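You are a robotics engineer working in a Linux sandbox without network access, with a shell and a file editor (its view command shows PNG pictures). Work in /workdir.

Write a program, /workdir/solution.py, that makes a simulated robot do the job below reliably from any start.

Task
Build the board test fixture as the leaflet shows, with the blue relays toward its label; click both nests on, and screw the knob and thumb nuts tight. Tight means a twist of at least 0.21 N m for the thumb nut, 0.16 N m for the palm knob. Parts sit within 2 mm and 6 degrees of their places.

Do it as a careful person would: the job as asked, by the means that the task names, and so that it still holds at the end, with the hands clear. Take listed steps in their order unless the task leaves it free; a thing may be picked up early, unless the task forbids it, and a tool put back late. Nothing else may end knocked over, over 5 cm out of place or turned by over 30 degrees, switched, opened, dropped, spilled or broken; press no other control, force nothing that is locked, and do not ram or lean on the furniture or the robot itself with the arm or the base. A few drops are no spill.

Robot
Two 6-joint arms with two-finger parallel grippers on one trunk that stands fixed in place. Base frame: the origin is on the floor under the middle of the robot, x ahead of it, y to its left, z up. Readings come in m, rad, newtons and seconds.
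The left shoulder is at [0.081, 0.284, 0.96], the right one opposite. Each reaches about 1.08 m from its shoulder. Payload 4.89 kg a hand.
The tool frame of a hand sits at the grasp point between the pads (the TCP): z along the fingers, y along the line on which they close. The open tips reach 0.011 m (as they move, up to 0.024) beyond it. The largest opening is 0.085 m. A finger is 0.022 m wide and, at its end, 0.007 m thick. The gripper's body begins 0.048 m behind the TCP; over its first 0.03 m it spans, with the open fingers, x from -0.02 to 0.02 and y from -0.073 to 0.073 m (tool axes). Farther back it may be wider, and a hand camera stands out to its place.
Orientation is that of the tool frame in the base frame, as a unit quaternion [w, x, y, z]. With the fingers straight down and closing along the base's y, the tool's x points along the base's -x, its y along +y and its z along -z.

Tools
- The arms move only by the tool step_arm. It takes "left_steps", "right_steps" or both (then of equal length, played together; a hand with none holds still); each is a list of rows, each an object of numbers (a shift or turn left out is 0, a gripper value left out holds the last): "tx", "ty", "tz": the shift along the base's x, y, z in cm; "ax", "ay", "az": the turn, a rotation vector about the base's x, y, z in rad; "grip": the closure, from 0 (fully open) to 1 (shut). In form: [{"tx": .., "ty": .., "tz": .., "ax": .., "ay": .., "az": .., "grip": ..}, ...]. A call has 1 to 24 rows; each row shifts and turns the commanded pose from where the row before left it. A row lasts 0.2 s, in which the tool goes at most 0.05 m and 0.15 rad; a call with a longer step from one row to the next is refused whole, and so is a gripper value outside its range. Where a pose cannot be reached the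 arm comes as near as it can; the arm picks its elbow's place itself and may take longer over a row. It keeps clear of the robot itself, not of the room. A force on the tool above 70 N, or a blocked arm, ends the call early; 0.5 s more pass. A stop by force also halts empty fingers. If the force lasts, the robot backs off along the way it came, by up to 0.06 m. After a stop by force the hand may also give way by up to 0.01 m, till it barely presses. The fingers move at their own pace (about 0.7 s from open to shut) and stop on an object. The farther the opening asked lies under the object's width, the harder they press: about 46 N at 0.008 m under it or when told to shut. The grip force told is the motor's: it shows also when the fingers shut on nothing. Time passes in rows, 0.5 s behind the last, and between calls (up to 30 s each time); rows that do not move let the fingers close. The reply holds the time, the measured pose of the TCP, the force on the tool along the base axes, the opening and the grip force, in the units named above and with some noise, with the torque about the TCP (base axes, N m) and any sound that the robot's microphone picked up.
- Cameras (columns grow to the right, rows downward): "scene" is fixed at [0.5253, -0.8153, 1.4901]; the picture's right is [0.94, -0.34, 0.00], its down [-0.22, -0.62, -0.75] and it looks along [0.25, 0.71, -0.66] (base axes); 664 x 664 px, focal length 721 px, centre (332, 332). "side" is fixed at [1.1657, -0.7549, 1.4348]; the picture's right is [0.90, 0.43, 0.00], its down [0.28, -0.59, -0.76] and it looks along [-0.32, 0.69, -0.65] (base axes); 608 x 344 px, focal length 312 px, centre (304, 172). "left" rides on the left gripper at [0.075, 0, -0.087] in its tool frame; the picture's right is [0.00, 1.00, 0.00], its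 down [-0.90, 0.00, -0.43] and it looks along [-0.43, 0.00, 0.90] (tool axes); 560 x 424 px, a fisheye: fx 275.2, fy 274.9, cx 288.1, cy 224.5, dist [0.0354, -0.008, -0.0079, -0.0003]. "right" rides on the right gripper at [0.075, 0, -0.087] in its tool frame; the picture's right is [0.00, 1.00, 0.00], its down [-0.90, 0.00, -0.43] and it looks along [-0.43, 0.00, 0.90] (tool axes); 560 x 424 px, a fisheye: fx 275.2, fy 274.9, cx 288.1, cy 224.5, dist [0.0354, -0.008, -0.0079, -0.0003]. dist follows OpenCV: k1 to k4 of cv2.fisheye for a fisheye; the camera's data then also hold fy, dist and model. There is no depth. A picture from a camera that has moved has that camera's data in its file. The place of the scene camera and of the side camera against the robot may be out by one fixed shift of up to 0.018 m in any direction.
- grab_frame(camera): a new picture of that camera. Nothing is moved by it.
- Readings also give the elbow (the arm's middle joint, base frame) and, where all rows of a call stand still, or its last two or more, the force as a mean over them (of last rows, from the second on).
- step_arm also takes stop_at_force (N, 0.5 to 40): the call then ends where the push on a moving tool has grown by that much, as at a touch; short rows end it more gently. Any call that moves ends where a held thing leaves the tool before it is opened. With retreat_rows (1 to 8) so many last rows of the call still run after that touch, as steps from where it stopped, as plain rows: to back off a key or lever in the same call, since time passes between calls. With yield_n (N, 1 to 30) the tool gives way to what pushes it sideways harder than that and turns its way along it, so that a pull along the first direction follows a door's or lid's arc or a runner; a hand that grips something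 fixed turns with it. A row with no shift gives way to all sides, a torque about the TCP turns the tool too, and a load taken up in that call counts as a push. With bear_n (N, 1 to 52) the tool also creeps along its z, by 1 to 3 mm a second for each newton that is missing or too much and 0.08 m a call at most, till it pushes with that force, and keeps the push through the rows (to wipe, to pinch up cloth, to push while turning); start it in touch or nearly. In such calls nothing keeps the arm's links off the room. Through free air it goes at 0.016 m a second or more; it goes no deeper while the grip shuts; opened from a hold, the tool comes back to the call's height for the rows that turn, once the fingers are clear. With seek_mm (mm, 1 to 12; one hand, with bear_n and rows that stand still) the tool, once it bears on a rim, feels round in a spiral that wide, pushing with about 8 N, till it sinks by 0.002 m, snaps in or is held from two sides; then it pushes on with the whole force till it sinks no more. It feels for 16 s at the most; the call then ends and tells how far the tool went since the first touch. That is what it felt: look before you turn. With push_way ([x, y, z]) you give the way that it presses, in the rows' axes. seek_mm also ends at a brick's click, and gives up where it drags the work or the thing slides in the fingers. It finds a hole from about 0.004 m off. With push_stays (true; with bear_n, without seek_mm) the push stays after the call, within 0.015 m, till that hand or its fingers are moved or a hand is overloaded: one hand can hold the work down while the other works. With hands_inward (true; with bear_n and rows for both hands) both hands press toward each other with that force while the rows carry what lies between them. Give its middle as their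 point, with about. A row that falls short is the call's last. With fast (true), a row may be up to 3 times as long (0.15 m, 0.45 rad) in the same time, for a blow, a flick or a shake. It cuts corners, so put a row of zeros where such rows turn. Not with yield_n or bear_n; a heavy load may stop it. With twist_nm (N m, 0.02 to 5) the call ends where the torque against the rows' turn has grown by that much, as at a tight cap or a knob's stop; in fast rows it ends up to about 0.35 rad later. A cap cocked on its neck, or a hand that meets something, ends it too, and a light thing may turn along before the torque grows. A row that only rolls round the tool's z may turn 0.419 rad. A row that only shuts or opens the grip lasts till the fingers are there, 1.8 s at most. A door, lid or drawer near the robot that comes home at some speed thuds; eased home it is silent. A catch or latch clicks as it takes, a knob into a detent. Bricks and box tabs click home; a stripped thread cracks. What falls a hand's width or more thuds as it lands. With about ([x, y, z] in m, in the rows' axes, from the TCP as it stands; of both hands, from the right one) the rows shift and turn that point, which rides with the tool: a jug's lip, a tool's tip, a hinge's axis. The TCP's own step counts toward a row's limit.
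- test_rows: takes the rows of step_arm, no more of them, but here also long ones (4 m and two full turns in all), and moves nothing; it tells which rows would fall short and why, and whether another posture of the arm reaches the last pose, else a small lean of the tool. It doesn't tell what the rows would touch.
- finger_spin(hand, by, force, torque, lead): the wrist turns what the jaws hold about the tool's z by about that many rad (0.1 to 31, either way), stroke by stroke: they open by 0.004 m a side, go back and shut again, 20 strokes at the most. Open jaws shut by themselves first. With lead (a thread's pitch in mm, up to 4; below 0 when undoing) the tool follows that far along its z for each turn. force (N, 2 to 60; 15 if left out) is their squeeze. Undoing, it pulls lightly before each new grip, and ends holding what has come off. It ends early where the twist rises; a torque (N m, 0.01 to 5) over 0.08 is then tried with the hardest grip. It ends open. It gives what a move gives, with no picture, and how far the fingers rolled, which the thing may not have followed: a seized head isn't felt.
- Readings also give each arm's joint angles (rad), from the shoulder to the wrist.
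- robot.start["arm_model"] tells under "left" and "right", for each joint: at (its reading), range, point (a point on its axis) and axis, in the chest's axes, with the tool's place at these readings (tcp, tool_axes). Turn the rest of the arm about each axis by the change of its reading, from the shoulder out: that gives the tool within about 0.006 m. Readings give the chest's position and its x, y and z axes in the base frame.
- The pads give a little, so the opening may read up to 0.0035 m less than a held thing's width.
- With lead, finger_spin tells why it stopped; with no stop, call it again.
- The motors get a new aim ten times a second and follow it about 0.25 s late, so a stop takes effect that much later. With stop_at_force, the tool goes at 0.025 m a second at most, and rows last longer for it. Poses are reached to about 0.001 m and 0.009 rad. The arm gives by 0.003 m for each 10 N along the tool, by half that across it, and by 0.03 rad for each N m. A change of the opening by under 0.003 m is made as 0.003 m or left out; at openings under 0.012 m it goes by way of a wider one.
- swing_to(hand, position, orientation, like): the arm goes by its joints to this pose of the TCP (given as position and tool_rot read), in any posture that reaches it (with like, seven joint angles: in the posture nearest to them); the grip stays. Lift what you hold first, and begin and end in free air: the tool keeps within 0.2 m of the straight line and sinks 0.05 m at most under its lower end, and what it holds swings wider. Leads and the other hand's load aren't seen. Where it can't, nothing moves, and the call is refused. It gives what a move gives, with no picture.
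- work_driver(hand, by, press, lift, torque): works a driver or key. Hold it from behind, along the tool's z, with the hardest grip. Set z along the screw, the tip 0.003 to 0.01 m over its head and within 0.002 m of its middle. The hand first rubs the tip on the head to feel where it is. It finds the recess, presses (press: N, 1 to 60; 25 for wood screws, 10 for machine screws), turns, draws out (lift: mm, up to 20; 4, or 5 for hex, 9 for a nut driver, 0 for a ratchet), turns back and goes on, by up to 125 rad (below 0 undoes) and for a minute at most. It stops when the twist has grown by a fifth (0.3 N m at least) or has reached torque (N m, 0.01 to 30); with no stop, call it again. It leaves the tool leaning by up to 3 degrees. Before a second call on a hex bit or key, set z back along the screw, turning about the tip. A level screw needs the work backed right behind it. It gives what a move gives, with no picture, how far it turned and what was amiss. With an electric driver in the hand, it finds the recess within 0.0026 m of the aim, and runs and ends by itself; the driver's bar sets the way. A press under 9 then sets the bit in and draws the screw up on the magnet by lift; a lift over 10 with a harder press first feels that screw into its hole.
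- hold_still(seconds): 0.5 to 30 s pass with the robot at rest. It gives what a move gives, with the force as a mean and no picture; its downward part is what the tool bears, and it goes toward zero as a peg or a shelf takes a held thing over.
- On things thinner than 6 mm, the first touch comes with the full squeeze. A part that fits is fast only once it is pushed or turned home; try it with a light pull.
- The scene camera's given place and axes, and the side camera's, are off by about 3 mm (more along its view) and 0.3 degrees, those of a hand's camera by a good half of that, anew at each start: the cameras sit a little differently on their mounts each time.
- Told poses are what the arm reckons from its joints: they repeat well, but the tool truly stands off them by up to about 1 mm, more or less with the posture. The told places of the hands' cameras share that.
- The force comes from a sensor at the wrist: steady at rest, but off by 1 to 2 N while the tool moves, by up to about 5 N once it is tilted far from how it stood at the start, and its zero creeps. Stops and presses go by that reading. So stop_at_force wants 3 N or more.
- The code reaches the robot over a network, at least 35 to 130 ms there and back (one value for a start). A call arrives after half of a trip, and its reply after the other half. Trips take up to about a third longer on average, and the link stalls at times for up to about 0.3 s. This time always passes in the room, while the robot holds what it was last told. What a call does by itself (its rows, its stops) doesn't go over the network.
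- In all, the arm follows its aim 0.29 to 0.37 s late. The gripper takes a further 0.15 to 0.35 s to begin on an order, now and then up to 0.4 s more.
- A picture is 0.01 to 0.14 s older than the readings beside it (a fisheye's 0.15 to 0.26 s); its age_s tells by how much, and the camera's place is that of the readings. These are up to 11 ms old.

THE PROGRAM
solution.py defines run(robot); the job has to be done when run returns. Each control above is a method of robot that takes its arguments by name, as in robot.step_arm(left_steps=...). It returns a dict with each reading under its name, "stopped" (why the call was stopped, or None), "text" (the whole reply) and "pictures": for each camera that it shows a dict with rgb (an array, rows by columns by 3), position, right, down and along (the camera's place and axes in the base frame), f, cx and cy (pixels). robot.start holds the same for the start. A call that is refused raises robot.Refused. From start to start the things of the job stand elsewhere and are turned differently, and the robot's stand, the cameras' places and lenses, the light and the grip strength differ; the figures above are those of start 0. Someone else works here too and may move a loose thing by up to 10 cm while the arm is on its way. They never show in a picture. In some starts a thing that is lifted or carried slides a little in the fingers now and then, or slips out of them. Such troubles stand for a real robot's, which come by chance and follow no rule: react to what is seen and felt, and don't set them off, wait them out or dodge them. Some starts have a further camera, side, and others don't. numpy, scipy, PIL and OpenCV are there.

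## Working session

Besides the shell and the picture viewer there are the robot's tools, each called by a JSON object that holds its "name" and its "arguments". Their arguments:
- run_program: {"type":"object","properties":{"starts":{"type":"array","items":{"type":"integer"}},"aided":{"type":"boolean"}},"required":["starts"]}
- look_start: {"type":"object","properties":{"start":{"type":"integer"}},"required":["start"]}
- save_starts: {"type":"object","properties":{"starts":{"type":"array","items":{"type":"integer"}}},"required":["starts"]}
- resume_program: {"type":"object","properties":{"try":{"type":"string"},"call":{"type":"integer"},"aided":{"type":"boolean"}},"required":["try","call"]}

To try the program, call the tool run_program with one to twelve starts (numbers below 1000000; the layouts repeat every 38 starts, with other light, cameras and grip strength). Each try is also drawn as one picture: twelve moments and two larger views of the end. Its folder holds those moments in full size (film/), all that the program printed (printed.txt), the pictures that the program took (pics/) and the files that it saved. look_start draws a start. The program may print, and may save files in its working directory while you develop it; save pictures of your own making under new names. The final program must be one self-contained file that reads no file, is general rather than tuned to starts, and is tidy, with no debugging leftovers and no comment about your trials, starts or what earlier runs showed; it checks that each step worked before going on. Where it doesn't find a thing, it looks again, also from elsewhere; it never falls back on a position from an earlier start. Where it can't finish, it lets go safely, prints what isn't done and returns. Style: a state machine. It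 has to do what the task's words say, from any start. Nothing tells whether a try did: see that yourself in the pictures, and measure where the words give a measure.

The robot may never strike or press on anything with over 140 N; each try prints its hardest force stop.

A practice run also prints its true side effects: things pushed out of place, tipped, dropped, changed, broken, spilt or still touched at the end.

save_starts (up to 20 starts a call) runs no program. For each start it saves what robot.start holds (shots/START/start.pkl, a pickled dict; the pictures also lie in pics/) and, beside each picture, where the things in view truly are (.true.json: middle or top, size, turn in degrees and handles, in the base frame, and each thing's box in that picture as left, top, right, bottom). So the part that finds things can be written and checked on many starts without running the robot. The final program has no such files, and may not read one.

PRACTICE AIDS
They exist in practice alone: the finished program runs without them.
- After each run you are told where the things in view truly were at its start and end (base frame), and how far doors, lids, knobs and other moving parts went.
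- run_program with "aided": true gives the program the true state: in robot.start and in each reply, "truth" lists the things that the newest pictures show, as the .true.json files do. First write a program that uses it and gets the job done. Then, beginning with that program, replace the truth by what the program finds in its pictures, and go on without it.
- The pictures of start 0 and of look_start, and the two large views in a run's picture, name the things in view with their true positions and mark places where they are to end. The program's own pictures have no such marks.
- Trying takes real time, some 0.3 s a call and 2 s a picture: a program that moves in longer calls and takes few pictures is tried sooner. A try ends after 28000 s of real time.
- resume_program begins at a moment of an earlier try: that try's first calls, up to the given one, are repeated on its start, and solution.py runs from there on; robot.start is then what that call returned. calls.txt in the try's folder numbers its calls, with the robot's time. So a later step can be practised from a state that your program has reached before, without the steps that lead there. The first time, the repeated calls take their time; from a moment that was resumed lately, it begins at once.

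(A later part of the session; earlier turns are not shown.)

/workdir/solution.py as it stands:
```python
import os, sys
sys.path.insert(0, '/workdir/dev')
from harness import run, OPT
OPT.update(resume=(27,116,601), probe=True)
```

```bash
cd /workdir && cat src/d_world.py
```

```text
# ---------------------------------------------------------------- finding things

PLAUSIBLE, CERTAIN = 0.5, 0.65
STANDING = leeway((20, 20, 8), (0.1, 0.1, 30))
# Ways in which a held part may have moved: how unlikely it is, the slide in mm, the tilt in degrees, the search in mm.
SLIDES = ((0, (0.7, 0.3, 0.6), 1.2, 2.5), (0.1, (1, 0.3, 5), 2, 6), (0.18, (6, 0.3, 6), 12, 8))


def ranked(options):
    """Tuples in the order of their first item, the greatest first."""
    return sorted(options, key=lambda option: -option[0])


def best(options):
    return next(iter(ranked(options)), (0, None))


def paint_at(views, name, points):
    """How much points in space look like a paint, on average over the views that show them."""
    total, weights = np.zeros(points.shape[:-1]), 0.05
    for view in views:
        weight = view.shows(points) * (0.4 / np.linalg.norm(points - view.eye, axis=-1)) ** 2
        total += weight * sample(view.paint(name), view.project(points)) / 255
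        weights = weights + weight
    return total / weights


def best_views(views, point, count=3):
    """The sharpest views of a point, from different sides."""
    chosen = []
    for view in sorted(views, key=lambda view: -view.scale(point)):
        if view.shows(point) and all(unit(view.eye - point) @ unit(other.eye - point) < 0.995 for other in chosen):
            chosen.append(view)
    return chosen[:count]


def silhouette_scores(kind, attitudes, middles, view, others):
    """How well each attitude, with its middle at each of some points, covers the kind's paints in a view."""
    shape, typical = kind.shape, middles[len(middles) // 2]
    zoom = 13 / (shape.radius * view.scale(typical))
    pixels = np.clip(view.project(middles), -30, view.size + 30)
    corner = pixels.min(0) - 16 / zoom
    cells = np.rint((pixels - corner) * zoom).astype(int) - 16
    known = view.drawn(others, lambda paint: 1 + (paint in kind.paints))
    trust = view.open * np.where(known == 1, 0.3, 1)
    layers = [trust * (view.paint(name) * (known < 2) / 255 - 0.35) for name in kind.paints]
    image = cv2.GaussianBlur(np.dstack(layers).astype(np.float32), (0, 0), 0.4 / zoom)
    image = cv2.warpAffine(image, zoom * np.c_[np.eye(2), -corner], tuple(cells.max(0) + 33))
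    scores = []
    for attitude in attitudes:
        pose = shift(typical) @ attitude @ shift(-shape.middle)
        stencil = view.drawn([(shape, pose)], lambda paint: [float(paint == name) for name in kind.paints],
                             view.project(typical) - 16 / zoom, zoom, np.zeros((33, 33, len(layers)), np.float32))
        scores.append(cv2.matchTemplate(image, stencil, cv2.TM_CCORR)[cells[:, 1], cells[:, 0]])
    return np.array(scores) / 13 ** 2


def at_rest(shape, pose, others):
    """Whether a body could lie like this: borne up round its middle and not sunk into anything."""
    points = apply(pose, np.vstack([cloud(shape).mean(0), cloud(shape)]))
    distance = distance_to(others, points)
    borne = np.float32((points - points[0])[distance < 2.5 * MM, :2] / MM)
    return (len(borne) > 0 and np.mean(distance < -2 * MM) < 0.4 and points[:, 2].min() > BENCH - 4 * MM
            and cv2.pointPolygonTest(cv2.convexHull(borne), (0, 0), True) > -2.5)


def credibility(shape, pose, views, others):
    """The match, lessened for a pose that is not at rest, and for a colourless part against a confusing ground."""
    score = match(shape, pose, views, others) * (1 if shape.radius > 0.1 or at_rest(shape, pose, others) else 0.75)
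    if shape.solids[0].paint in ("white", "black"):
        middle = apply(pose, shape.middle)
        grounds = [first_hits(others, view.eye, unit(middle - view.eye)[None])[1] for view in views]
        score *= 1 - 0.25 * np.isin(grounds, ("", "metal", "orange"), invert=True).mean()
    return score + 0.05 * (pose[2, 2] > 0.9999)


def settle(kind, pose, views, others):
    """Fits a rough pose, by preference as standing flat, and tells how credible it is."""
    shape, search = kind.shape, 2 * MM + 0.12 * kind.shape.radius
    poses = [fit(shape, pose, views, FREE, search, others)] if kind.grips else []
    if abs(pose[2, 2]) > 0.999:
        poses.append(fit(shape, pose, views, STANDING if kind.grips else LEVEL, search, others))
        clearance = apply(poses[-1], shape.corners)[:, 2].min() - BENCH
        if kind.grips and clearance < 4 * MM:
            poses[-1] = fit(shape, shift(-clearance * Z) @ poses[-1], views, LEVEL, search / 2, others)
    return best((credibility(shape, pose, views, others), pose) for pose in poses)


def locate(kind, point, sight, views, others):
    """The best match and pose of a kind of thing that was sighted along a line through a point."""
    shape, attitudes = kind.shape, kind.attitudes()
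    rests = np.array([BENCH - apply(attitude, shape.corners - shape.middle)[:, 2].min() for attitude in attitudes])
    if kind.grips:
        heights = np.arange(max(rests.min(), point[2] - 0.02), point[2] + 0.026, min(shape.radius / 8, 4 * MM))
    else:
        rests = np.full(len(rests), BENCH + shape.middle[2])
        heights = rests[:1]
    aside = np.linspace(-0.7, 0.7, 15) * shape.radius
    offsets = grid(heights - point[2], aside, aside)
    middles = point + offsets @ [sight / sight[2], X, Y]
    scores = np.mean([silhouette_scores(kind, attitudes, middles, view, others) for view in views], 0)
    floating = middles[:, 2] - rests[:, None]
    scores -= 9 * (floating < -3 * MM) + 0.02 * (floating > 3 * MM)
    merit = scores.max(1)
    best_by_tip = {tuple(attitudes[k][2].round(2)): k for k in np.argsort(merit)}
    poses = [shift(middles[scores[k].argmax()]) @ attitudes[k] @ shift(-shape.middle)
             for k in {*best_by_tip.values(), *np.argsort(-merit)[:3]}
             if merit[k] > max(0.03, (0.75 if k else 0.4) * merit.max())]
    score, pose = best(settle(kind, pose, views, others) for pose in poses)
    slides = np.arange(-3, 4) * 0.012 if kind.long and 0 < score < 0.72 else ()
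    return best([(score, pose), *(settle(kind, pose @ shift(X * slide), views, others) for slide in slides)])


def locate_by_outline(kind, top, views, others):
    """The best match and pose of a flat thing that only its edges tell from the bench."""
    xs, ys = np.arange(-720, 721, 3) * MM, np.arange(-420, 361, 3) * MM
    across, along = (np.arange(-32, 33) * 3 * MM,) * 2
    trials = []
    for level in (0, 0.012, 0.02):
        spots = apply(top, grid(xs, ys, [level + 8 * MM])).reshape(len(xs), len(ys), 3)
        edge, paint = (paint_at(views, name, spots) for name in ("edge", kind.paints[0]))
        image = np.float32(np.dstack([edge, paint * (1 - edge)]))
        for yaw in np.arange(0, 180, 4) * DEG:
            own = np.abs(grid(across, along) @ turn(Z * yaw)[:2, :2])
            outside = (own - kind.shape.corners.max(0)[:2]).max(1).reshape(65, 65)
            rim, face = np.abs(outside) < 2.5 * MM, outside < -6 * MM
            scores = cv2.matchTemplate(image, np.float32(np.dstack([rim / rim.sum(), face / face.sum()])), cv2.TM_CCORR)
            _, score, _, (column, row) = cv2.minMaxLoc(scores)
            trials.append((score, top @ shift((xs[row + 32], ys[column + 32], level)) @ turn(Z * yaw)))
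    return best(settle(kind, pose, best_views(views, pose[:3, 3]), others) for _, pose in ranked(trials)[:6])


def seen_in_hand(kind, hold, view, others):
    """The pose of a held part in the tool's axes: as expected, unless it has plainly sunk or shifted."""
    shape, expected, options = kind.shape, view.tool @ hold, [(0.42, hold)]
    axes = aligned(view.tool, Z, -Z)[:3, :3]
    for doubt, slide, tilt, search in SLIDES:
        prior = leeway(slide, (0.3, tilt, 0.5), axes)
        pose = fit(shape, expected, [view], prior, search * MM, others)
        shrunk = view.drawn([(shape, pose)]).sum() / (view.drawn([(shape, expected)]).sum() + 1)
        score = match(shape, pose, [view], others) * min(1, shrunk / 0.9)
        surprise = gap(expected, pose) @ prior @ gap(expected, pose)
        options.append((score - doubt - 0.02 * min(surprise, 10), inverse(view.tool) @ pose))
        if score > 0.58 and surprise < 3:
            break
    return best(options)[1]


def sweep(merit, centre, span):
    """The pose on the bench's level with the most merit, sought within a span of x, y and heading round a pose."""
    for counts in ((29, 27, 19), (11, 11, 11)):
        trials = span * grid(*(np.linspace(-1, 1, count) for count in counts))
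        poses = centre @ np.array([shift((x, y, 0)) @ turn(Z * yaw) for x, y, yaw in trials])
        merits = np.concatenate([merit(batch) for batch in np.split(poses, counts[0])])
        centre, span = poses[merits.argmax()], np.divide(span, 8)
    return centre


def find_leaflet(views):
    """The pose of the leaflet, the most striking thing on the bench."""
    across, up = grid(np.linspace(-0.19, 0.19, 9), (0.025, 0.08, 0.15)).T
    face = np.c_[across, up * np.cos(60 * DEG), up * np.sin(60 * DEG)]
    around = np.vstack([grid(np.linspace(-0.19, 0.19, 9), [-0.03], [0]), face[:3] - 0.06 * X, face[-3:] + 0.06 * X])

    def merit(poses):
        inside, outside = (paint_at(views, "print", apply(poses, points)).mean(1) for points in (face, around))
        return inside - 0.7 * outside

    rough = sweep(merit, shift((0.95, -0.15, BENCH)) @ turn(-Z * np.pi / 2), (0.65, 0.35, 62 * DEG))
    return fit(LEAFLET, rough, views, LEVEL, 25 * MM)


def find_top(views, leaflet):
    """The pose of the bench's top, by the change of tone at its ends and front; its y points to the back."""
    xs, ys = np.arange(-1000, 1000, 4) * MM, np.arange(-800, 400, 4) * MM
    spots = apply(leaflet, grid(xs, ys, [0])).reshape(len(xs), len(ys), 3)
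    tones = np.float32(np.dstack([paint_at(views, name, spots) for name in ("grey", "light")]))
    ends, front = grid((-1, 1), np.linspace(-0.95, 0.2, 12), [0]), grid(np.linspace(-0.95, 0.95, 30), [-1], [0])
    outline = np.vstack([ends, front])
    probes = np.vstack([outline * (*BENCH_HALVES, 0) + np.trunc(outline) * off * MM for off in (-40, -14, -4, 4, 14)])

    def merit(poses):
        cells = (apply(inverse(leaflet) @ poses, probes)[..., 1::-1] - (ys[0], xs[0])) / (4 * MM)
        deep, inner, just_in, just_out, outer = np.split(sample(tones, cells), 5, 1)
        within, across, sharp = (ramp(np.abs(step).sum(-1), 0.02, 0.2)
                                 for step in (deep - inner, inner - outer, just_in - just_out))
        return ((across + sharp) * (1 - within) * (outer.sum(-1) > 0.05)).mean(1)

    return sweep(merit, aligned(leaflet, Z, Z) @ shift((0, -0.13, BENCH - leaflet[2, 3])), (0.16, 0.06, 15 * DEG))


def find_cartons(views, top):
    """Generous boxes round the cardboard cartons along the back of the bench."""
    xs, ys = np.arange(-660, 661, 6), np.arange(-20, 361, 6)
    seen = paint_at(views, "card", apply(top, grid(xs, ys, [45]) * MM).reshape(len(xs), len(ys), 3)) > 0.45
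    solid = cv2.morphologyEx(seen.astype(np.uint8), cv2.MORPH_OPEN, np.ones((4, 4)))
    boxes = [box("card", 6 * rows + 24, 6 * columns + 24, 0, 70, (xs[row] + 3 * rows, ys[column] + 3 * columns))
             for column, row, columns, rows, _ in cv2.connectedComponentsWithStats(solid)[2][1:]]
    return [(Shape([carton]), top) for carton in boxes]


@dataclass(eq=False)
class Thing:
    kind: Kind
    pose: np.ndarray
    score: float
    sharpness: float

    @property
    def middle(self):
        return apply(self.pose, self.kind.shape.middle)


class World:
    """What stands on the bench, as far as the pictures have shown it."""

    def __init__(self):
        self.leaflet, self.top, self.scenery, self.things = None, None, [], []
        self.berth = 0.055
        self.fixture, self.fitted = FIXTURE, []

    def find_furniture(self, views):
        self.leaflet = find_leaflet(views)
        self.top = find_top(views, self.leaflet)

    def all(self, kind):
        return sorted((thing for thing in self.things if thing.kind is kind), key=lambda thing: -thing.score)

    @property
    def base(self):
        return next(iter(self.all(self.fixture)), None)

    @property
    def due(self):
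        """The kind of part that goes on next."""
        return next((kind for kind in STEPS if self.free_seats(kind)), None)

    def bodies(self, *without):
        return [(thing.kind.shape, thing.pose) for thing in self.things if thing not in without] + self.scenery

    def sure_bodies(self, kind):
        """All bodies but the doubtful finds of a kind."""
        return self.bodies(*(thing for thing in self.all(kind) if thing.score <= CERTAIN))

    def free_seats(self, kind):
        return [seat for seat in kind.seats()
                if not any(done is kind and np.allclose(pose[:2, 3], seat[:2, 3]) for done, pose in self.fitted)]

    def turned_seats(self, kind):
        """The free seats, each in all the turns that the part's symmetry allows."""
        return [seat @ spin for seat in self.free_seats(kind) for spin in kind.spins()]

    def assemble(self, fitted):
        """Notes which parts, each with its seat, the fixture now has."""
        base, self.fitted = self.base, fitted
        shape = joined([(BASE, frame()), *((kind.shape, seat) for kind, seat in fitted)])
        self.fixture = Kind("base", shape, ("slate", "white", "orange"), 1)
        if base:
            base.kind = self.fixture

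    def forget(self, thing):
        self.things = [other for other in self.things if other is not thing]

    def on_fixture(self, part):
        points = apply(inverse(self.base.pose) @ part.pose, cloud(part.kind.shape))
        return (np.abs(points[:, :2]) < (0.098, 0.053)).all(1).any()

    def sits(self, kind, seat, views, least):
        """Whether views show a fitted part in its seat, rather than missing, raised or askew."""
        shape, base = kind.shape, self.base.pose
        others = [(BASE, base), *((done.shape, base @ place) for done, place in self.fitted if place is not seat),
                  *self.bodies(self.base)]
        snug, loose = leeway((0.5, 0.5, 0.7 + kind.rest), (1, 1, 4)), leeway((3, 3, 4), (6, 6, 8))
        score = match(shape, fit(shape, base @ seat, views, snug, 3 * MM, others), views, others)
        rivals = [fit(shape, raised(base @ seat, height * MM), views, loose, 4 * MM, others) for height in (0, 6, 12)]
        if len(views) > 1 and score < CERTAIN:
            rivals.append(locate(kind, apply(base @ seat, shape.middle), -Z, views, others)[1])
        return score > least and all(kind.seated(base @ seat, pose) or match(shape, pose, views, others) < score + 0.1
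                                     for pose in rivals if pose is not None)

    def on_bench(self, point):
        return (np.abs(apply(inverse(self.top), point)[:2]) < BENCH_HALVES + 0.01).all()

    def seat_under(self, part):
        """The free seat that a part stands on or just over, turned as the part is; else None."""
        kind, pose = part.kind, inverse(self.base.pose) @ part.kind.ends(part.pose)[0]
        seats = [seat for seat in self.turned_seats(kind) if kind.seated(seat, pose)]
        return min(seats, key=lambda seat: abs(gap(seat, pose)[5]), default=None)

    def update(self, views, wanted, focus=None):
        """Checks known things against new views, then looks for wanted kinds, and for any part near a focus."""
        before = list(self.things)
        for thing in before:
            self.review(thing, views)
        wanted = [self.fixture, *wanted, *(thing.kind for thing in before if thing not in self.things)]
        for kind in (self.fixture, *map(KINDS.get, PLAINEST_FIRST)):
            metal = kind.paints[0] == "metal"
            if kind in wanted and self.lacks(kind):
                if metal:
                    self.accept(kind, *locate_by_outline(kind, self.top, views, self.sure_bodies(kind)), views)
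                else:
                    self.notice(kind, views, lambda point: self.lacks(kind))
                self.try_seats(kind, views)
            elif focus is not None and kind.grips and not metal and self.free_seats(kind):
                self.notice(kind, views, lambda point: np.linalg.norm((point - focus)[:2]) < 0.06)
        for thing in [thing for thing in self.things if thing not in before and thing.score < CERTAIN]:
            self.review(thing, views)

    def try_seats(self, kind, views):
        """Looks whether a missing part of the step in hand has fallen into a seat."""
        for seat in self.free_seats(kind) if self.base and kind is self.due else ():
            self.try_pose(kind, raised(self.base.pose @ seat, kind.rest * MM), views)

    def try_pose(self, kind, pose, views):
        """Looks whether a missing part lies about as a pose has it."""
        clearest = best_views(views, apply(pose, kind.shape.middle))
        if len(clearest) > 1 and self.lacks(kind):
            self.accept(kind, *settle(kind, pose, clearest, self.sure_bodies(kind)), clearest)

    def lacks(self, kind):
        return sum(thing.score > CERTAIN for thing in self.all(kind)) < len(self.free_seats(kind))

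    def review(self, thing, views):
        kind, views = thing.kind, best_views(views, thing.middle)
        if len(views) > 1 and views[0].scale(thing.middle) > min(0.9 * thing.sharpness, 1100):
            others = self.bodies(thing)
            lying = kind.grips and abs(thing.pose[2, 2]) < 0.999
            thing.pose = fit(kind.shape, thing.pose, views, FREE if lying else LEVEL, 4 * MM, others)
            thing.score = credibility(kind.shape, thing.pose, views, others)
            thing.sharpness = views[0].scale(thing.middle)
            if thing.score < PLAUSIBLE * (0.7 if kind is self.fixture else 1):
                self.forget(thing)

    def sightings(self, kind, views):
        """Patches of the kind's paint and size, as points in space with their views, sharpest first."""
        found, shape, paint = [], kind.shape, kind.paints[0]
        alike = (paint, "print", "card")
        bodies = [body for body in self.sure_bodies(kind) if any(solid.paint in alike for solid in body[0].solids)]
        for view in views:
            claimed = view.drawn(bodies, lambda other: int(other in alike))
            mask = (view.paint(paint) > 110) & view.open & (cv2.dilate(claimed, np.ones((5, 5))) == 0)
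            thin = np.ones((int(0.2 * shape.radius * view.focal[0] / (view.eye[2] - BENCH + 0.1)) + 1,) * 2)
            _, labels, stats, middles = cv2.connectedComponentsWithStats(
                cv2.morphologyEx(np.uint8(mask), cv2.MORPH_OPEN, thin))
            points = view.at_height(middles, BENCH + min(shape.middle[2], 0.02))
            for label, point in enumerate(points[1:], 1):
                size = stats[label, 4] / (view.scale(point) * shape.radius) ** 2
                if 0.15 < size < 10 and view.scale(point) > 560 and self.on_bench(point):
                    if kind.grips and self.base:
                        patch = np.argwhere(labels == label)[::stats[label, 4] // 20 + 1, ::-1]
                        point = self.perch(kind, patch, point, view, views)
                    found.append((point, view))
        return sorted(found, key=lambda sighting: -sighting[1].scale(sighting[0]))

    def perch(self, kind, patch, point, view, views):
        """Where a patch of pixels lies: at a point on the bench, or nearer if other views put it on the fixture."""
        heights = point[2] + np.arange(0, 0.11, 5 * MM)
        points = view.at_height(view.project(point), heights[:, None])
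        borne = distance_to([(self.fixture.shape, self.base.pose)], points) < min(kind.shape.radius, 0.021)
        others = [other for other in best_views(views, point, 4) if other is not view]
        if not borne[4:].any() or not others:
            return point
        agreement = paint_at(others, kind.paints[0], view.at_height(patch, heights[:, None, None])).mean(1)
        return points[np.argmax(np.where(borne, agreement, -1) - heights)]

    def notice(self, kind, views, worth_a_try):
        tried = [thing.middle for thing in self.all(kind) if thing.score > CERTAIN]
        for point, view in self.sightings(kind, views):
            sight, clearest = unit(point - view.eye), best_views(views, point)
            fresh = all(np.linalg.norm(np.cross(other - point, sight)) > 0.5 * kind.shape.radius for other in tried)
            if fresh and len(clearest) > 1 and worth_a_try(point):
                self.accept(kind, *locate(kind, point, sight, clearest, self.sure_bodies(kind)), clearest)
                tried += [point, *(thing.middle for thing in self.all(kind) if thing.score > CERTAIN)]

    def accept(self, kind, score, pose, views):
        """Takes in a find, in place of poorer finds of its kind on the same spot."""
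        if score > (PLAUSIBLE if self.lacks(kind) else CERTAIN):
            new = Thing(kind, pose, score, max(view.scale(pose[:3, 3]) for view in views))
            rivals = [old for old in self.all(kind) if np.linalg.norm(old.middle - new.middle) < kind.shape.radius / 2]
            if all(old.score < score for old in rivals):
                self.things = [thing for thing in self.things if thing not in rivals] + [new]
        if not self.lacks(kind):
            self.things = [thing for thing in self.things if thing.kind is not kind or thing.score > CERTAIN]
```

```bash
cd /workdir && cat src/b2_parts.py src/b3_kinds.py src/g_turning.py
```

```text
# ---------------------------------------------------------------- the parts' shapes, in mm

POSTS = ((74, 0), (-74, 0))
PEGS = ((31, 0), (-31, 0))
WINDOWS = ((26, 0), (-26, 0))
CORNERS = ((52, 19), (52, -19), (-52, 19), (-52, -19))

BASE = Shape([box("slate", 190, 100, 3, 17), box("white", 110, 11, 17, 17.2, (0, -41)),
              *(lathe("metal", [(17, 10), (84, 10), (85, 8.4)], at) for at in POSTS),
              *(lathe("metal", [(85, 7.4), (103, 7.4)], at) for at in POSTS),
              *(lathe("brass", [(17, 8), (20, 8)], at) for at in PEGS),
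              *(lathe("brass", [(20, 4), (26, 3)], at, 8) for at in PEGS)],
             [circle(6.5, 17, at) for at in CORNERS])
BOARD = Shape([box("green", 76, 44, 0, 1.6), box("orange", 40, 9, 1.6, 12, (0, 15.5)),
               *(box("blue", 15, 19.4, 1.6, 16.6, (x, -9)) for x in (10, -10))],
              [circle(4.6, 1.6, at) for at in PEGS])
PILLAR = Shape([lathe("brass", [(7, 13.86), (33, 13.86)], sides=6),
                lathe("brass", [(0, 3.8), (2, 6), (7, 6)], sides=12),
                lathe("brass", [(33, 6), (38, 6), (40, 3.8)], sides=12)])
PROBE_PLATE = Shape([box("orange", 170, 58, 0, 8)],
                    [*(circle(10.6, 8, at) for at in POSTS), *(circle(6.7, 8, at) for at in CORNERS),
                     *(rectangle(14.4, 20.4, 8, at) for at in WINDOWS)])
BLOCK = Shape([box("beige", 20, 28, 10, 17), box("beige", 14, 20, 0, 10)])
NEST = Shape(hollow_box("blue", 40, 54, 0, 8, 20.7, 28.8) + hollow_box("blue", 40, 54, 8, 10.7, 25.7, 45.7))
SLEEVE = Shape([lathe("red", [(0, 20), (30, 20)])], [circle(10.6, 30)])
PRESS_PLATE = Shape([box("metal", 170, 40, 0, 8), lathe("metal", [(8, 6), (19, 6)])],
                    [*(circle(10.6, 8, at) for at in POSTS), *(circle(7.4, 8, at) for at in WINDOWS)])
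PIN = Shape([lathe("white", [(22, 14), (31.1, 14), (32, 12.2)]), lathe("white", [(0, 4), (5, 7), (22, 7)], sides=12)])
KNOB = Shape([lathe("green", [(19, 30), (28.4, 30), (31.4, 22), (32.4, 10)], sides=12),
              lathe("green", [(0, 15), (19, 15)])])
NUT = Shape([lathe("black", [(4.5, 28), (14.6, 28)], sides=12), lathe("black", [(0, 16), (4.5, 16)])],
            [circle(8.4, 14.6)])

RACK = Shape([box("cream", 200, 100, 0, 19)])
TRAY = Shape([box("cream", 150, 252, 0, 5.5, (0, -94)), box("cream", 48, 24, 5.5, 16, (0, -181.5)),
              *(box("cream", 10, 154, 5.5, 20, (x, -45)) for x in (42, -42))])
LEAFLET = Shape([Solid([rectangle(420, 180, 0, (0, 90)), rectangle(420, 6, 258, (0, 152))], "print")])


# ---------------------------------------------------------------- what is known of each kind of thing

ROUND = 24


class Grip:
    """Two opposite faces of a part, and how far below their middle the finger tips go; given in mm."""

    def __init__(self, middle, axis, width, breadth, height, depth):
        self.middle, self.axis, self.width, self.depth = np.multiply(middle, MM), axis, width * MM, depth * MM
        steps = np.linspace(-0.5, 0.5, 9) * MM
        up = Y if axis is Z else Z
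        self.face = self.middle + grid(steps * breadth, steps * height) @ [np.cross(axis, up), up]


@dataclass(eq=False)
class Kind:
    """A kind of thing and its seats in the base's axes, in mm.

    Counted up from its seat, a part meets it at lead_in, stands at rest until it is pushed or
    turned home, and may be let go at drop to slide the remaining way.
    """
    name: str
    shape: Shape
    paints: tuple
    symmetry: int
    places: tuple = ((0, 0),)
    level: float = 0
    lead_in: float = 0
    rest: float = 0
    drop: float = 0
    grips: tuple = ()
    reversible: bool = False
    clicks: bool = False
    twist: float = 0

    def seats(self):
        return [shift(np.array([*place, self.level]) * MM) for place in self.places]

    def spins(self):
        return [turn(Z * 2 * np.pi * k / self.symmetry) for k in range(self.symmetry)]

    def ends(self, pose):
        """A pose and, if either end may be up, the same with the ends swapped."""
        swapped = pose @ shift(self.shape.middle) @ turn(Y * np.pi) @ shift(-self.shape.middle)
        return [end for end in (pose, swapped) if end[2, 2] > -0.3] if self.reversible else [pose]

    def seated(self, seat, pose):
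        """Whether a pose is on a seat, or as near to it as such a part stands before it is driven home."""
        shifts, turns = np.array([(2, 2, 2 + 1.5 * self.rest), (6, 6, 181 if self.symmetry == ROUND else 8)])
        return (np.abs(gap(seat, pose)) < np.r_[shifts * MM, turns * DEG]).all()

    @property
    def long(self):
        return bool(self.grips) and self.shape.radius > 0.06

    def attitudes(self):
        """The ways in which such a thing may lie, upright ones first."""
        if not self.grips:
            tips = [0 * X]
        elif self.long:
            tips = [0 * X, 30 * X, 60 * X, 85 * X, 25 * Y]
        elif self.symmetry == ROUND:
            tips = [Y * angle for angle in (0, 25, 60, 90, 110, 180)[:4 if self.reversible else 6]]
        else:
            tips = [angle * axis for angle in (35, 80, 140) for axis in (X, Y, -X, -Y)[:4 // self.symmetry]]
            tips = [0 * X, 180 * X, *tips]
        return [turn(Z * yaw * DEG) @ turn(tip * DEG) for tip in tips
                for yaw in range(0, 360 if tip.sum() % 180 else 360 // self.symmetry, 15)]


def plate_grips(width):
    return (*(Grip((x, 0, 4), Y, width, 16, 8, 8) for x in (0, 20, -20, 42, -42)),
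            *(Grip((x, width / 2 - 5, 4), Z, 8, 16, 10, 9) for x in (0, 42, -42)))


FIXTURE = Kind("base", BASE, ("slate", "white"), 1)
PARTS_RACK = Kind("rack", RACK, ("cream",), 2)
PLATE_TRAY = Kind("tray", TRAY, ("cream",), 1)
STEPS = (
    Kind("relay board", BOARD, ("green", "blue", "orange"), 1, level=20, lead_in=7,
         grips=(Grip((0, -8, 11), X, 35, 14, 11, 6.5), Grip((0, 0.65, 8), Y, 38.7, 16, 7, 4),
                Grip((0, 0, 0.8), X, 76, 16, 1.6, 4))),
    Kind("pillar", PILLAR, ("brass",), ROUND, CORNERS, level=10, lead_in=7, reversible=True,
         grips=(Grip((0, 0, 26), Y, 13, 2, 14, 7.5), Grip((0, 0, 20), Z, 40, 4, 4, 9))),
    Kind("probe plate", PROBE_PLATE, ("orange",), 2, level=43, lead_in=60,
         grips=plate_grips(58)),
    Kind("probe block", BLOCK, ("beige",), 2, WINDOWS, level=41, lead_in=10, drop=3,
         grips=(Grip((0, 0, 14.5), X, 20, 12, 5, 3.5), Grip((0, 0, 14.5), Y, 28, 12, 5, 3.5),
                Grip((0, 0, 8.5), Z, 17, 12, 16, 9))),
    Kind("nest", NEST, ("blue",), 2, WINDOWS, level=51.3, lead_in=8, rest=1.8, clicks=True,
         grips=(Grip((0, 0, 6.5), Y, 54, 14, 8, 4.5), Grip((0, 0, 6.5), X, 40, 14, 8, 4.5),
                Grip((15, 0, 5.35), Z, 10.7, 8, 14, 9), Grip((0, 22, 5.35), Z, 10.7, 14, 8, 9))),
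    Kind("sleeve", SLEEVE, ("red",), ROUND, POSTS, level=51, lead_in=52, drop=10, reversible=True,
         grips=(Grip((0, 0, 22), Y, 20, 2, 14, 8), Grip((0, 0, 15), Z, 30, 16, 16, 9))),
    Kind("press plate", PRESS_PLATE, ("metal",), 2, level=81, lead_in=22,
         grips=plate_grips(40)),
    Kind("presser pin", PIN, ("white",), ROUND, WINDOWS, level=67, lead_in=22, drop=10,
         grips=(Grip((0, 0, 27.5), Y, 14, 2, 7, 4.5), Grip((0, 0, 16), Z, 32, 4, 4, 9))),
    Kind("palm knob", KNOB, ("green",), ROUND, level=89, lead_in=11, rest=6.5, twist=0.16,
         grips=(Grip((0, 0, 24), Y, 29.5, 4, 9, 7), Grip((0, 0, 16.2), Z, 32.4, 10, 10, 9))),
    Kind("thumb nut", NUT, ("black",), ROUND, POSTS, level=89, lead_in=14, rest=7.3, twist=0.21,
         grips=(Grip((0, 0, 10), Y, 27.5, 4, 9, 7), Grip((0, 0, 7.3), Z, 14.6, 14, 14, 9))),
)
KINDS = {kind.shape: kind for kind in (FIXTURE, PARTS_RACK, PLATE_TRAY, *STEPS)}
PLAINEST_FIRST = (PROBE_PLATE, PRESS_PLATE, RACK, TRAY, BOARD, NEST, KNOB, SLEEVE, BLOCK, PILLAR, NUT, PIN)


# ---------------------------------------------------------------- turning a knob or nut

FINE_STEP = STROKE_STEP / 2
LEAD_PER_RAD = 1.1 * MM / (2 * np.pi)
GIVE_PER_NEWTON = np.array([0.07, 0.07, 0.15]) * MM
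TWIST_RESERVE = 0.24


class Turning:
    """A hand at a knob or nut, which it turns either way along a stroke, taking a new grip where that ends."""

    def __init__(self, arms, hand, kind, stroke):
        self.arms, self.hand, self.kind, self.width = arms, hand, kind, kind.grips[0].width
        fine = [nudged(a, gap(a, b) * share) for a, b in zip(stroke, stroke[1:]) for share in (0, 0.5)]
        self.poses = np.array([raised(pose, (len(fine) - k) * FINE_STEP * LEAD_PER_RAD) for k, pose in enumerate(fine)])
        self.at = self.turned = 0
        self.idle, self.give = None, np.zeros(3)

    def spin(self, depth):
        """Runs the part down a length of free thread, fast and with a light grip."""
        goal, pace = self.turned + int(depth / LEAD_PER_RAD / FINE_STEP), 6 if self.poses[0, 2, 2] < -0.999 else 2
        while goal - self.turned > 6 and not self.turn(goal - self.turned, pace, 3.3 * MM, twist_nm=0.25):
            pass
        self.open()

    def drive(self, twist):
        """Turns on, in small steps wherever the thread resists, until the wrist feels about that twist at rest."""
        wary, farthest = 6, self.turned + 60 / FINE_STEP
        while self.turned < farthest:
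            stopped = self.turn(1) if wary else self.turn(20, twist_nm=0.15)
            if self.twist() >= twist:
                return
            straining = abs(self.twist()) > 0.2
            wary = 9 if stopped or straining else max(wary - 1, 0)
            twist -= 0.001 * straining
        raise Setback(f"the {self.kind.name} does not tighten")

    def ease(self, angle):
        """Turns back by an angle, counted from where the part is no longer tight."""
        start, farthest = self.turned, self.turned - 20 / FINE_STEP
        while self.turned > max(start - angle / FINE_STEP, farthest):
            self.turn(-8)
            start = self.turned if abs(self.twist()) > 0.25 else start

    def tighten(self):
        """Tightens the part and tells whether it took its due twist to turn it back a little on the way."""
        self.drive(self.kind.twist + TWIST_RESERVE)
        for _ in range(8):
            if self.twist() > -self.kind.twist:
                self.turn(-1)
        held = self.twist() <= -self.kind.twist
        self.drive(self.kind.twist + TWIST_RESERVE)
        return held

    def twist(self):
        return (self.arms.wrench(self.hand) - self.idle)[5]

    def turn(self, steps, pace=2, squeeze=10 * MM, **options):
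        """Turns by up to some fine steps, giving way to what pushes the hand, and tells whether it was stopped."""
        first, last = (0, len(self.poses) - 1)[::np.sign(steps)]
        if abs(last - self.at) < min(abs(steps), 3):
            self.open()
            self.roll(first, pace)
            if np.abs(gap(self.poses[first], self.arms.tool(self.hand))[:3]).max() > MM:
                self.roll(first)
            self.arms.expect_at(self.hand, self.poses[first], 2.5 * MM)
        if self.idle is None:
            self.pinch(squeeze)
        start, push = self.at, (self.arms.wrench(self.hand) - self.idle)[:3]
        self.give = np.clip(self.give + push * GIVE_PER_NEWTON, -2 * MM, 2 * MM)
        stopped = self.roll(np.clip(start + steps, 0, len(self.poses) - 1), pace, **options)
        self.turned += (self.at - start) or np.sign(steps)
        return stopped

    def roll(self, to, pace=2, **options):
        way = pace if to > self.at else -pace
        poses = shift(self.give) @ self.poses[[*range(self.at + way, to, way), to, to]]
        stopped = self.arms.play({self.hand: poses}, fast=pace > 2, **options)
        behind = Posture(self.hand, self.poses).roll - Posture(self.hand, self.arms.tool(self.hand)).roll
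        self.at = np.abs(behind).argmin() if stopped else to
        return stopped

    def pinch(self, squeeze):
        self.idle = self.arms.wrench(self.hand)
        self.arms.jaws(self.hand, self.width - squeeze)
        if self.arms.width(self.hand) < self.width - 4.5 * MM:
            raise Setback(f"the fingers missed the {self.kind.name}")

    def open(self):
        if self.idle is not None:
            self.arms.jaws(self.hand, self.width + 9 * MM)
        self.idle, self.give = None, np.zeros(3)
```

```bash
cd /workdir && cat dev/harness.py dev/stub.py dev/build.py dev/lg.py
```

```text
"""Logs states; used by dev solution.py and for offline replay."""
import lib,time,traceback
from lib import *
from rec import Rec,read
def lean(t): return np.arccos(np.clip(-t[2,2],-1,1))/DEG
def short(p): return f"{p.hand[0]} c{total_cost(p):.1f} lean{lean(p.pick):.0f}/{lean(p.goal.pose@inverse(p.hold)):.0f} g{(p.opening-p.grip.width)*500:.0f}/{(p.release-p.grip.width)*500:.0f}{' RELAY' if p.goal.seat is None else ''}" if p else 'NONE'
def r1(v): return np.round(v,1).tolist()
OPT={}
STATES='find_bench survey choose search study drag grasp carry insert push_home release set_down press_on screw check audit follow level tighten slacken recover withdraw'.split()
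def snap(J,R,name):
    W=J.world;A=J.arms;P=J.plan
    th=lambda t:t and (t.kind.name,t.pose,t.score,t.sharpness)
    d=dict(n=R.n,state=name,leaflet=W.leaflet,top=W.top,cartons=[b[0].solids[0].rings for b in W.scenery[1:]],things=[th(t) for t in W.things],fitted=[(k.name,p) for k,p in W.fitted],
      part=th(J.part),kind=J.kind and J.kind.name,plan=P and (P.hand,P.grip.__dict__,P.hold,P.pick,P.cost,P.opening,P.goal.__dict__,P.release),
      arms={k:v for k,v in A.__dict__.items() if k not in('robot','reading','told_mounts') and not callable(v)},tm={h:[np.median(v,0)]*5 if v else [] for h,v in A.told_mounts.items()},
      job={k:v for k,v in J.__dict__.items() if k not in('arms','world','kind','part','plan','views') and not callable(v)},views=[getattr(v,'n',0) for v in J.views])
    with open('snaps.pkl','ab') as f: pickle.dump(d,f)
def snaps(run,start):
    from rec import folder
    f=open(folder(run,start)+'/snaps.pkl','rb');L=[]
    while True:
        try: L.append(pickle.load(f))
        except EOFError: return L
def restore(J,d):
    W=J.world;K={k.name:k for k in KINDS.values()};W.leaflet=d['leaflet'];W.top=d.get('top',W.leaflet@shift(-.13*Y))
    W.scenery=[(LEAFLET,W.leaflet)]+[(Shape([Solid(r/MM,'card')]),d.get('top',W.leaflet)) for r in d['cartons']]
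    W.things=[Thing(K[t[0]],*t[1:]) for t in d['things']]
    if d['fitted']:
        W.assemble([(K[k],p) for k,p in d['fitted']])
    J.kind=K.get(d['kind']);t=d['part']
    J.part=t and next((x for x in W.things if np.array_equal(x.pose,t[1])),Thing(K[t[0]],*t[1:]))
    if d['plan']:
        p=d['plan'];g=Grip.__new__(Grip);g.__dict__=p[1];J.plan=Plan(p[0],g,*p[2:6],Goal(**p[6]),p[7])
    J.arms.__dict__.update(d['arms']);J.arms.told_mounts=d['tm'];J.__dict__.update(d['job'])
def at_call(run,start,n,state=None,out=sys.stdout):
    """A Job as it stood at the last state that began at or before call n, on the recorded replies."""
    d=[d for d in snaps(run,start) if d['n']<=n and state in(None,d['state'])][-1]
    R=Replay(run,start,9999);J=make(R,out);restore(J,d);R.n=d['n']
    J.arms.reading=[r for c,k,r in R.L[:R.n+1] if c!='grab_frame'][-1]
    def view(i,load=()):
        keep=R.n,J.arms.reading;R.n=i-1;J.arms.reading=[r for c,k,r in R.L[:i] if c!='grab_frame'][-1]
        v=J.arms.look(R.L[i][1]['camera'],load);R.n,J.arms.reading=keep;return v
    J.view=view;J.pics=lambda a,b:[i for i in range(a,min(b+1,len(R.L))) if R.L[i][0]=='grab_frame']
    J.views=[view(i) for i in d['views'][-3:] if i];J.state=d['state']
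    return J
def make(R,out):
    J=Job(R);t0=time.process_time();T0=time.time()
    def log(*a): print(f'[{R.n}]',*a,file=out,flush=True)
    J.log=log
    def vs(k,pose):
        T=[t for t in getattr(R,'truth',[]) if t['name'].split()[-1]==k.name.split()[-1] and (k.name.split()[-1]!='plate' or t['name']==k.name)];m=apply(pose,k.shape.middle)
        if not T: return ''
        t=min(T,key=lambda t:np.linalg.norm(m-t['centre']));d=(m-t['centre'])*1e3;tilt=np.arccos(np.clip(pose[2,2],-1,1))/DEG
        if np.abs(d).max()>40 and k.name in('nest','thumb nut'): return ''
        if k.reversible and abs(180-tilt-t['tilt'])<abs(tilt-t['tilt']): tilt=180-tilt
        return ('ERR' if np.abs(d).max()>2.5 or abs(tilt-t['tilt'])>4 else 'err')+f"({d[0]:.0f},{d[1]:.0f},{d[2]:.0f};{tilt:.0f}/{t['tilt']})"
    def wrap(name):
        f=getattr(J,name)
        def g():
            J.state=name
            if isinstance(R,Rec): snap(J,R,name)
            try: n=f()
            except Setback as e: log(name,'SETBACK',e,(J.arms.reading['stopped'] or '')[:90]);raise
            except Exception as e: log(name,'CRASH',traceback.format_exc()[-700:]);raise
            x=''
            if name=='survey': x=[(t.kind.name.split()[-1],round(float(t.score),2)) for t in J.world.things if t.score<CERTAIN],len(J.world.things),r1(J.world.top[:2,3]*1e3)
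            if name=='study': x=f'{J.kind.name} {r1(J.part.middle*1e3)} up{J.part.pose[2,2]:.2f} s{J.part.score:.2f} {short(J.plan) if n.__name__=="grasp" else ""} {vs(J.part.kind,J.part.pose)} cpu{time.process_time()-t0:.0f} t{J.arms.reading["time"]:.0f} real{(time.time()-T0)/60:.0f}'
            if name=='choose' and J.kind and J.kind.name==OPT.get('stop'): n=J.withdraw
            if name=='study' and OPT.get('quick') and J.kind.twist: Turning.spin=lambda s,d:s.turn(40,6,.0033);Turning.tighten=lambda s:True
            if name=='choose' and OPT.get('quick') and not J.kind: n=J.withdraw
            if name in('insert','push_home'): x=f'h{J.height_over_goal()*1e3:.1f} clicks{J.arms.clicks}'
            if x or name in('search','follow','audit','recover','set_down','press_on','drag','withdraw','slacken'): log(name,'>',n and n.__name__,x,[(r1(t.middle*1e3),round(float(t.score),2)) for t in J.world.all(J.kind) if t.sharpness<1100 or t.score<.65] if name in('search','follow') else '')
            return n
        g.__name__=name;setattr(J,name,g)
    for s in STATES:
        if hasattr(J,s): wrap(s)
    def after(obj,name,fn):
        f=getattr(obj,name)
        def g(*a,**k):
            b=J.world.base and J.world.base.pose
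            r=f(*a,**k);fn(r,b,*a,**k);return r
        setattr(obj,name,g)
    after(J,'track_base',lambda r,b,*a:log('  base',r and r1(mm(gap(b,r.pose)))))
    after(J.arms,'bear',lambda r,b,h,f,**k:log('  SEEK' if k else '  bear',f,J.plan and r1(mm(gap(J.over_goal(0),J.arms.tool(h)))),J.arms.reading.get('heard')))
    after(J,'lower',lambda r,b,*a:log('  lower',bool(r),J.plan and r1(mm(gap(J.over_goal(0),J.arms.tool(J.hand))))))
    def sat(r,b,k,seat,V,least):
        W=J.world;O=[(BASE,b),*((d.shape,b@p) for d,p in W.fitted if p is not seat)]
        log('  sits' if r and least>.4 else '  SITS',bool(r),k.name,len(V),round(match(k.shape,b@seat,V,O),2),'empty',[round(float(match(k.shape,b@p,V,W.bodies())),2) for p in W.free_seats(k)],vs(k,b@seat))
    after(J.world,'sits',sat)
    if not hasattr(Turning,'_turn'): Turning._turn,Turning._open=Turning.turn,Turning.open
    def tturn(T,steps,*a,**k):
        r=T._turn(steps,*a,**k);T.__dict__.setdefault('tr',[]).append(('' if steps==1 else '<' if steps==-1 else f'[{steps}{"!"*bool(r)}]')+f'{T.twist()*100:.0f}');J.T=lambda:T;return r
    Turning.turn=tturn
    def rose(r,b,*a):
        T=getattr(J,'T',lambda:None)()
        if T and not OPT.get('quick'): log('  turn',J.state,T.kind.name.split()[-1],f'L{lean(T.poses[0]):.0f} n{T.turned}',' '.join(T.tr[-18:]))
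        J.T=lambda:None
    after(J,'rise',rose)
    after(J.arms,'call',lambda r,b,*a,**k:(J.arms.reading.get('heard') not in(None,'snap') and log('  HEARD',J.arms.reading.get('heard')),[log('  SHORT',J.state,v,x*('leant' in x)) for x,v in J.arms.reading.items() if 'out of reach' in x or 'leant' in x]))
    after(J.arms,'look',lambda r,*a:setattr(r,'n',R.n))
    if not hasattr(lib,'_sih'): lib._sih=lib.seen_in_hand
    lib.seen_in_hand=lib._sih
    after(lib,'seen_in_hand',lambda r,b,k,h,v,o:log('  hold',r1(mm(gap(h,r))),round(match(k.shape,v.tool@r,[v],o),2),vs(k,v.tool@r)))
    return J
def run(robot):
    for st,o in OPT.get('special',{}).items():
        f=glob.glob(f'/workdir/runs/*_start{st}/*/000_scene.json')[0]
        if np.allclose(json.load(open(f))['position'],robot.start['pictures']['scene']['position'],atol=1e-5): OPT.clear();OPT.update(o);break
    J=make(Rec(robot),open('log.txt','w'));J.log(os.getcwd()[-14:],list(OPT))
    if 'resume' in OPT:
        run,start,n=OPT['resume'];d=[d for d in snaps(run,start) if d['n']==n][0];restore(J,d);J.find_bench=getattr(J,d['state']);J.setbacks=0
    if 'drop' in OPT: sabotage(J,np.random.default_rng(int(robot.start['left_position'][0]*1e4)))
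    J.run()
    if OPT.get('probe') and J.finished:
        for kind,seat in J.world.fitted[-3:]:
            J.state='PROBE'
            with J.turning(kind,seat) as T:
                for k in range(9):
                    T.turn(-1)
                    if T.twist()<-.45: break
                T.drive(.45)
def sabotage(J,rng):
    """Dev only: opens the jaws somewhere on a carry, to practise picking dropped parts up."""
    play=J.arms.play;seen={}
    def f(paths,**k):
        key=len(J.world.fitted);h=J.hand
        if J.state=='carry' and J.holding:
            if key not in seen: seen[key]=rng.random()<OPT['drop'].get(J.kind.name,OPT['drop'].get('*',0))
            P=paths[h];far=np.linalg.norm((P[-1]-J.arms.aim[h])[:2,3])
            if seen[key] and far>.015 and (rng.random()<.75 or np.linalg.norm((P[-1]-J.over_goal(0))[:2,3])<.005):
                seen[key]=False;cut=min(rng.integers(1,len(P)-1)+2,24);rows=[J.arms._row(h,p,1) for p in P[:cut]]
                rows[max(len(rows)-3,0)]['grip']=max(0,1-(J.plan.grip.width+.012)/OPEN)
                J.arms.call('step_arm',**{h+'_steps':rows});J.log('  DROP',J.kind.name,r1(J.arms.tool(h)[:3,3]*1e3))
                return J.arms.jaws(h,J.plan.grip.width-.01)
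        return play(paths,**k)
    J.arms.play=f
class End(BaseException): pass
class Replay:
    class Refused(Exception): pass
    def __init__(s,run,start,upto): s.L=read(run,start);s.start=s.L[0][2];s.n=0;s.upto=min(upto,len(s.L)-1)
    def __getattr__(s,name):
        def call(**k):
            if s.n>=s.upto: raise End
            s.n+=1
            if s.L[s.n][0]!=name: print('diverged at',s.n);raise End
            s.truth=s.L[s.n][2].get('truth') or [];return s.L[s.n][2]
        return call
def replay(run,start,upto,out=None):
    J=make(Replay(run,start,upto),out or open('/dev/null','w'))
    try: J.run()
    except End: pass
    return J
import os, sys
sys.path.insert(0, '/workdir/dev')
from harness import run, OPT
import glob
open('/workdir/solution.py','w').write(''.join(open(f).read() for f in sorted(glob.glob('/workdir/src/*.py'))))
"""Condensed log: only what is unusual."""
import sys,glob,re,ast
import os;N=int(os.environ.get('N',30))
for a in sys.argv[1:]:
  run,st=(a.split(':')+['*'])[:2]
  for d in sorted(glob.glob(f'/workdir/runs/{int(run):03d}_start{st}')):
    n=int(d.split('start')[-1]);print('==',n,'layout',n%38);L=open(d+'/log.txt').read().splitlines();cur=None;out=[]
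    for l in L:
        show=True;v=re.findall(r'\[(-?\d+\.\d+(?:, -?\d+\.\d+){5})\]',l);v=v and [abs(float(x)) for x in v[0].split(',')]
        if 'study > grasp' in l:
            cur=l;show=float(re.search(r' c(\d+\.\d)',l)[1])>4 or 'RELAY' in l or 'ERR' in l or 'up1.00' not in l or float(re.search(r' s(\d\.\d+)',l)[1])<.68
        elif '  hold' in l: show=max(v[:3])>1.5 or max(v[3:])>3 or 'ERR' in l
        elif '  base' in l: show=not v or max(v[:3])>2.2 or v[5]>1
        elif '  lower' in l: show='False' in l
        elif 'insert >' in l or 'push_home >' in l or '  bear' in l or ('  sits' in l and 'ERR' not in l) or 'slipped' in l and 'DROP' in ''.join(out[-2:]) or 'HEARD thud' in l or 'recover >' in l: show=False
        elif 'survey' in l: show='([], 2' not in l
        elif '  tight' in l or 'withdraw' in l or 'SITS True' in l or ('SITS False' in l and ' 1 0.' in l and 'ERR' not in l) or 'audit >' in l: show=False
        if show:
            if cur and cur!=l: out.append(cur)
            cur=None;out.append(l)
    last=[l for l in L if 'real' in l][-1:]
    out=[re.sub(r' cpu\d+ t\d+ real\d+|study > |np.float64|stopped in row|; the commanded.*','',l)[:140] for l in out]
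    print('\n'.join(out if len(out)<N else out[:N-6]+['...']+out[-4:]),'|',last and last[0][-24:])
```

```bash
cd /workdir && cp dev/stub.py solution.py && echo "OPT.update(probe=True)" >> solution.py && cp -r src src_035 && nproc && free -g && ls runs | tail -25
```

```text
2
               total        used        free      shared  buff/cache   available
Mem:               3           0           3           0           0           3
Swap:              0           0           0
026_start127
026_start134
026_start139
026_start144
026_start149
026_start150
027_start116
027_start121
027_start152
027_start160
027_start161
027_start164
027_start171
027_start172
027_start174
027_start179
027_start185
027_start189
028_start116
029_start116
030_start116
031_start116
032_start116
033_start116
034_start116
```

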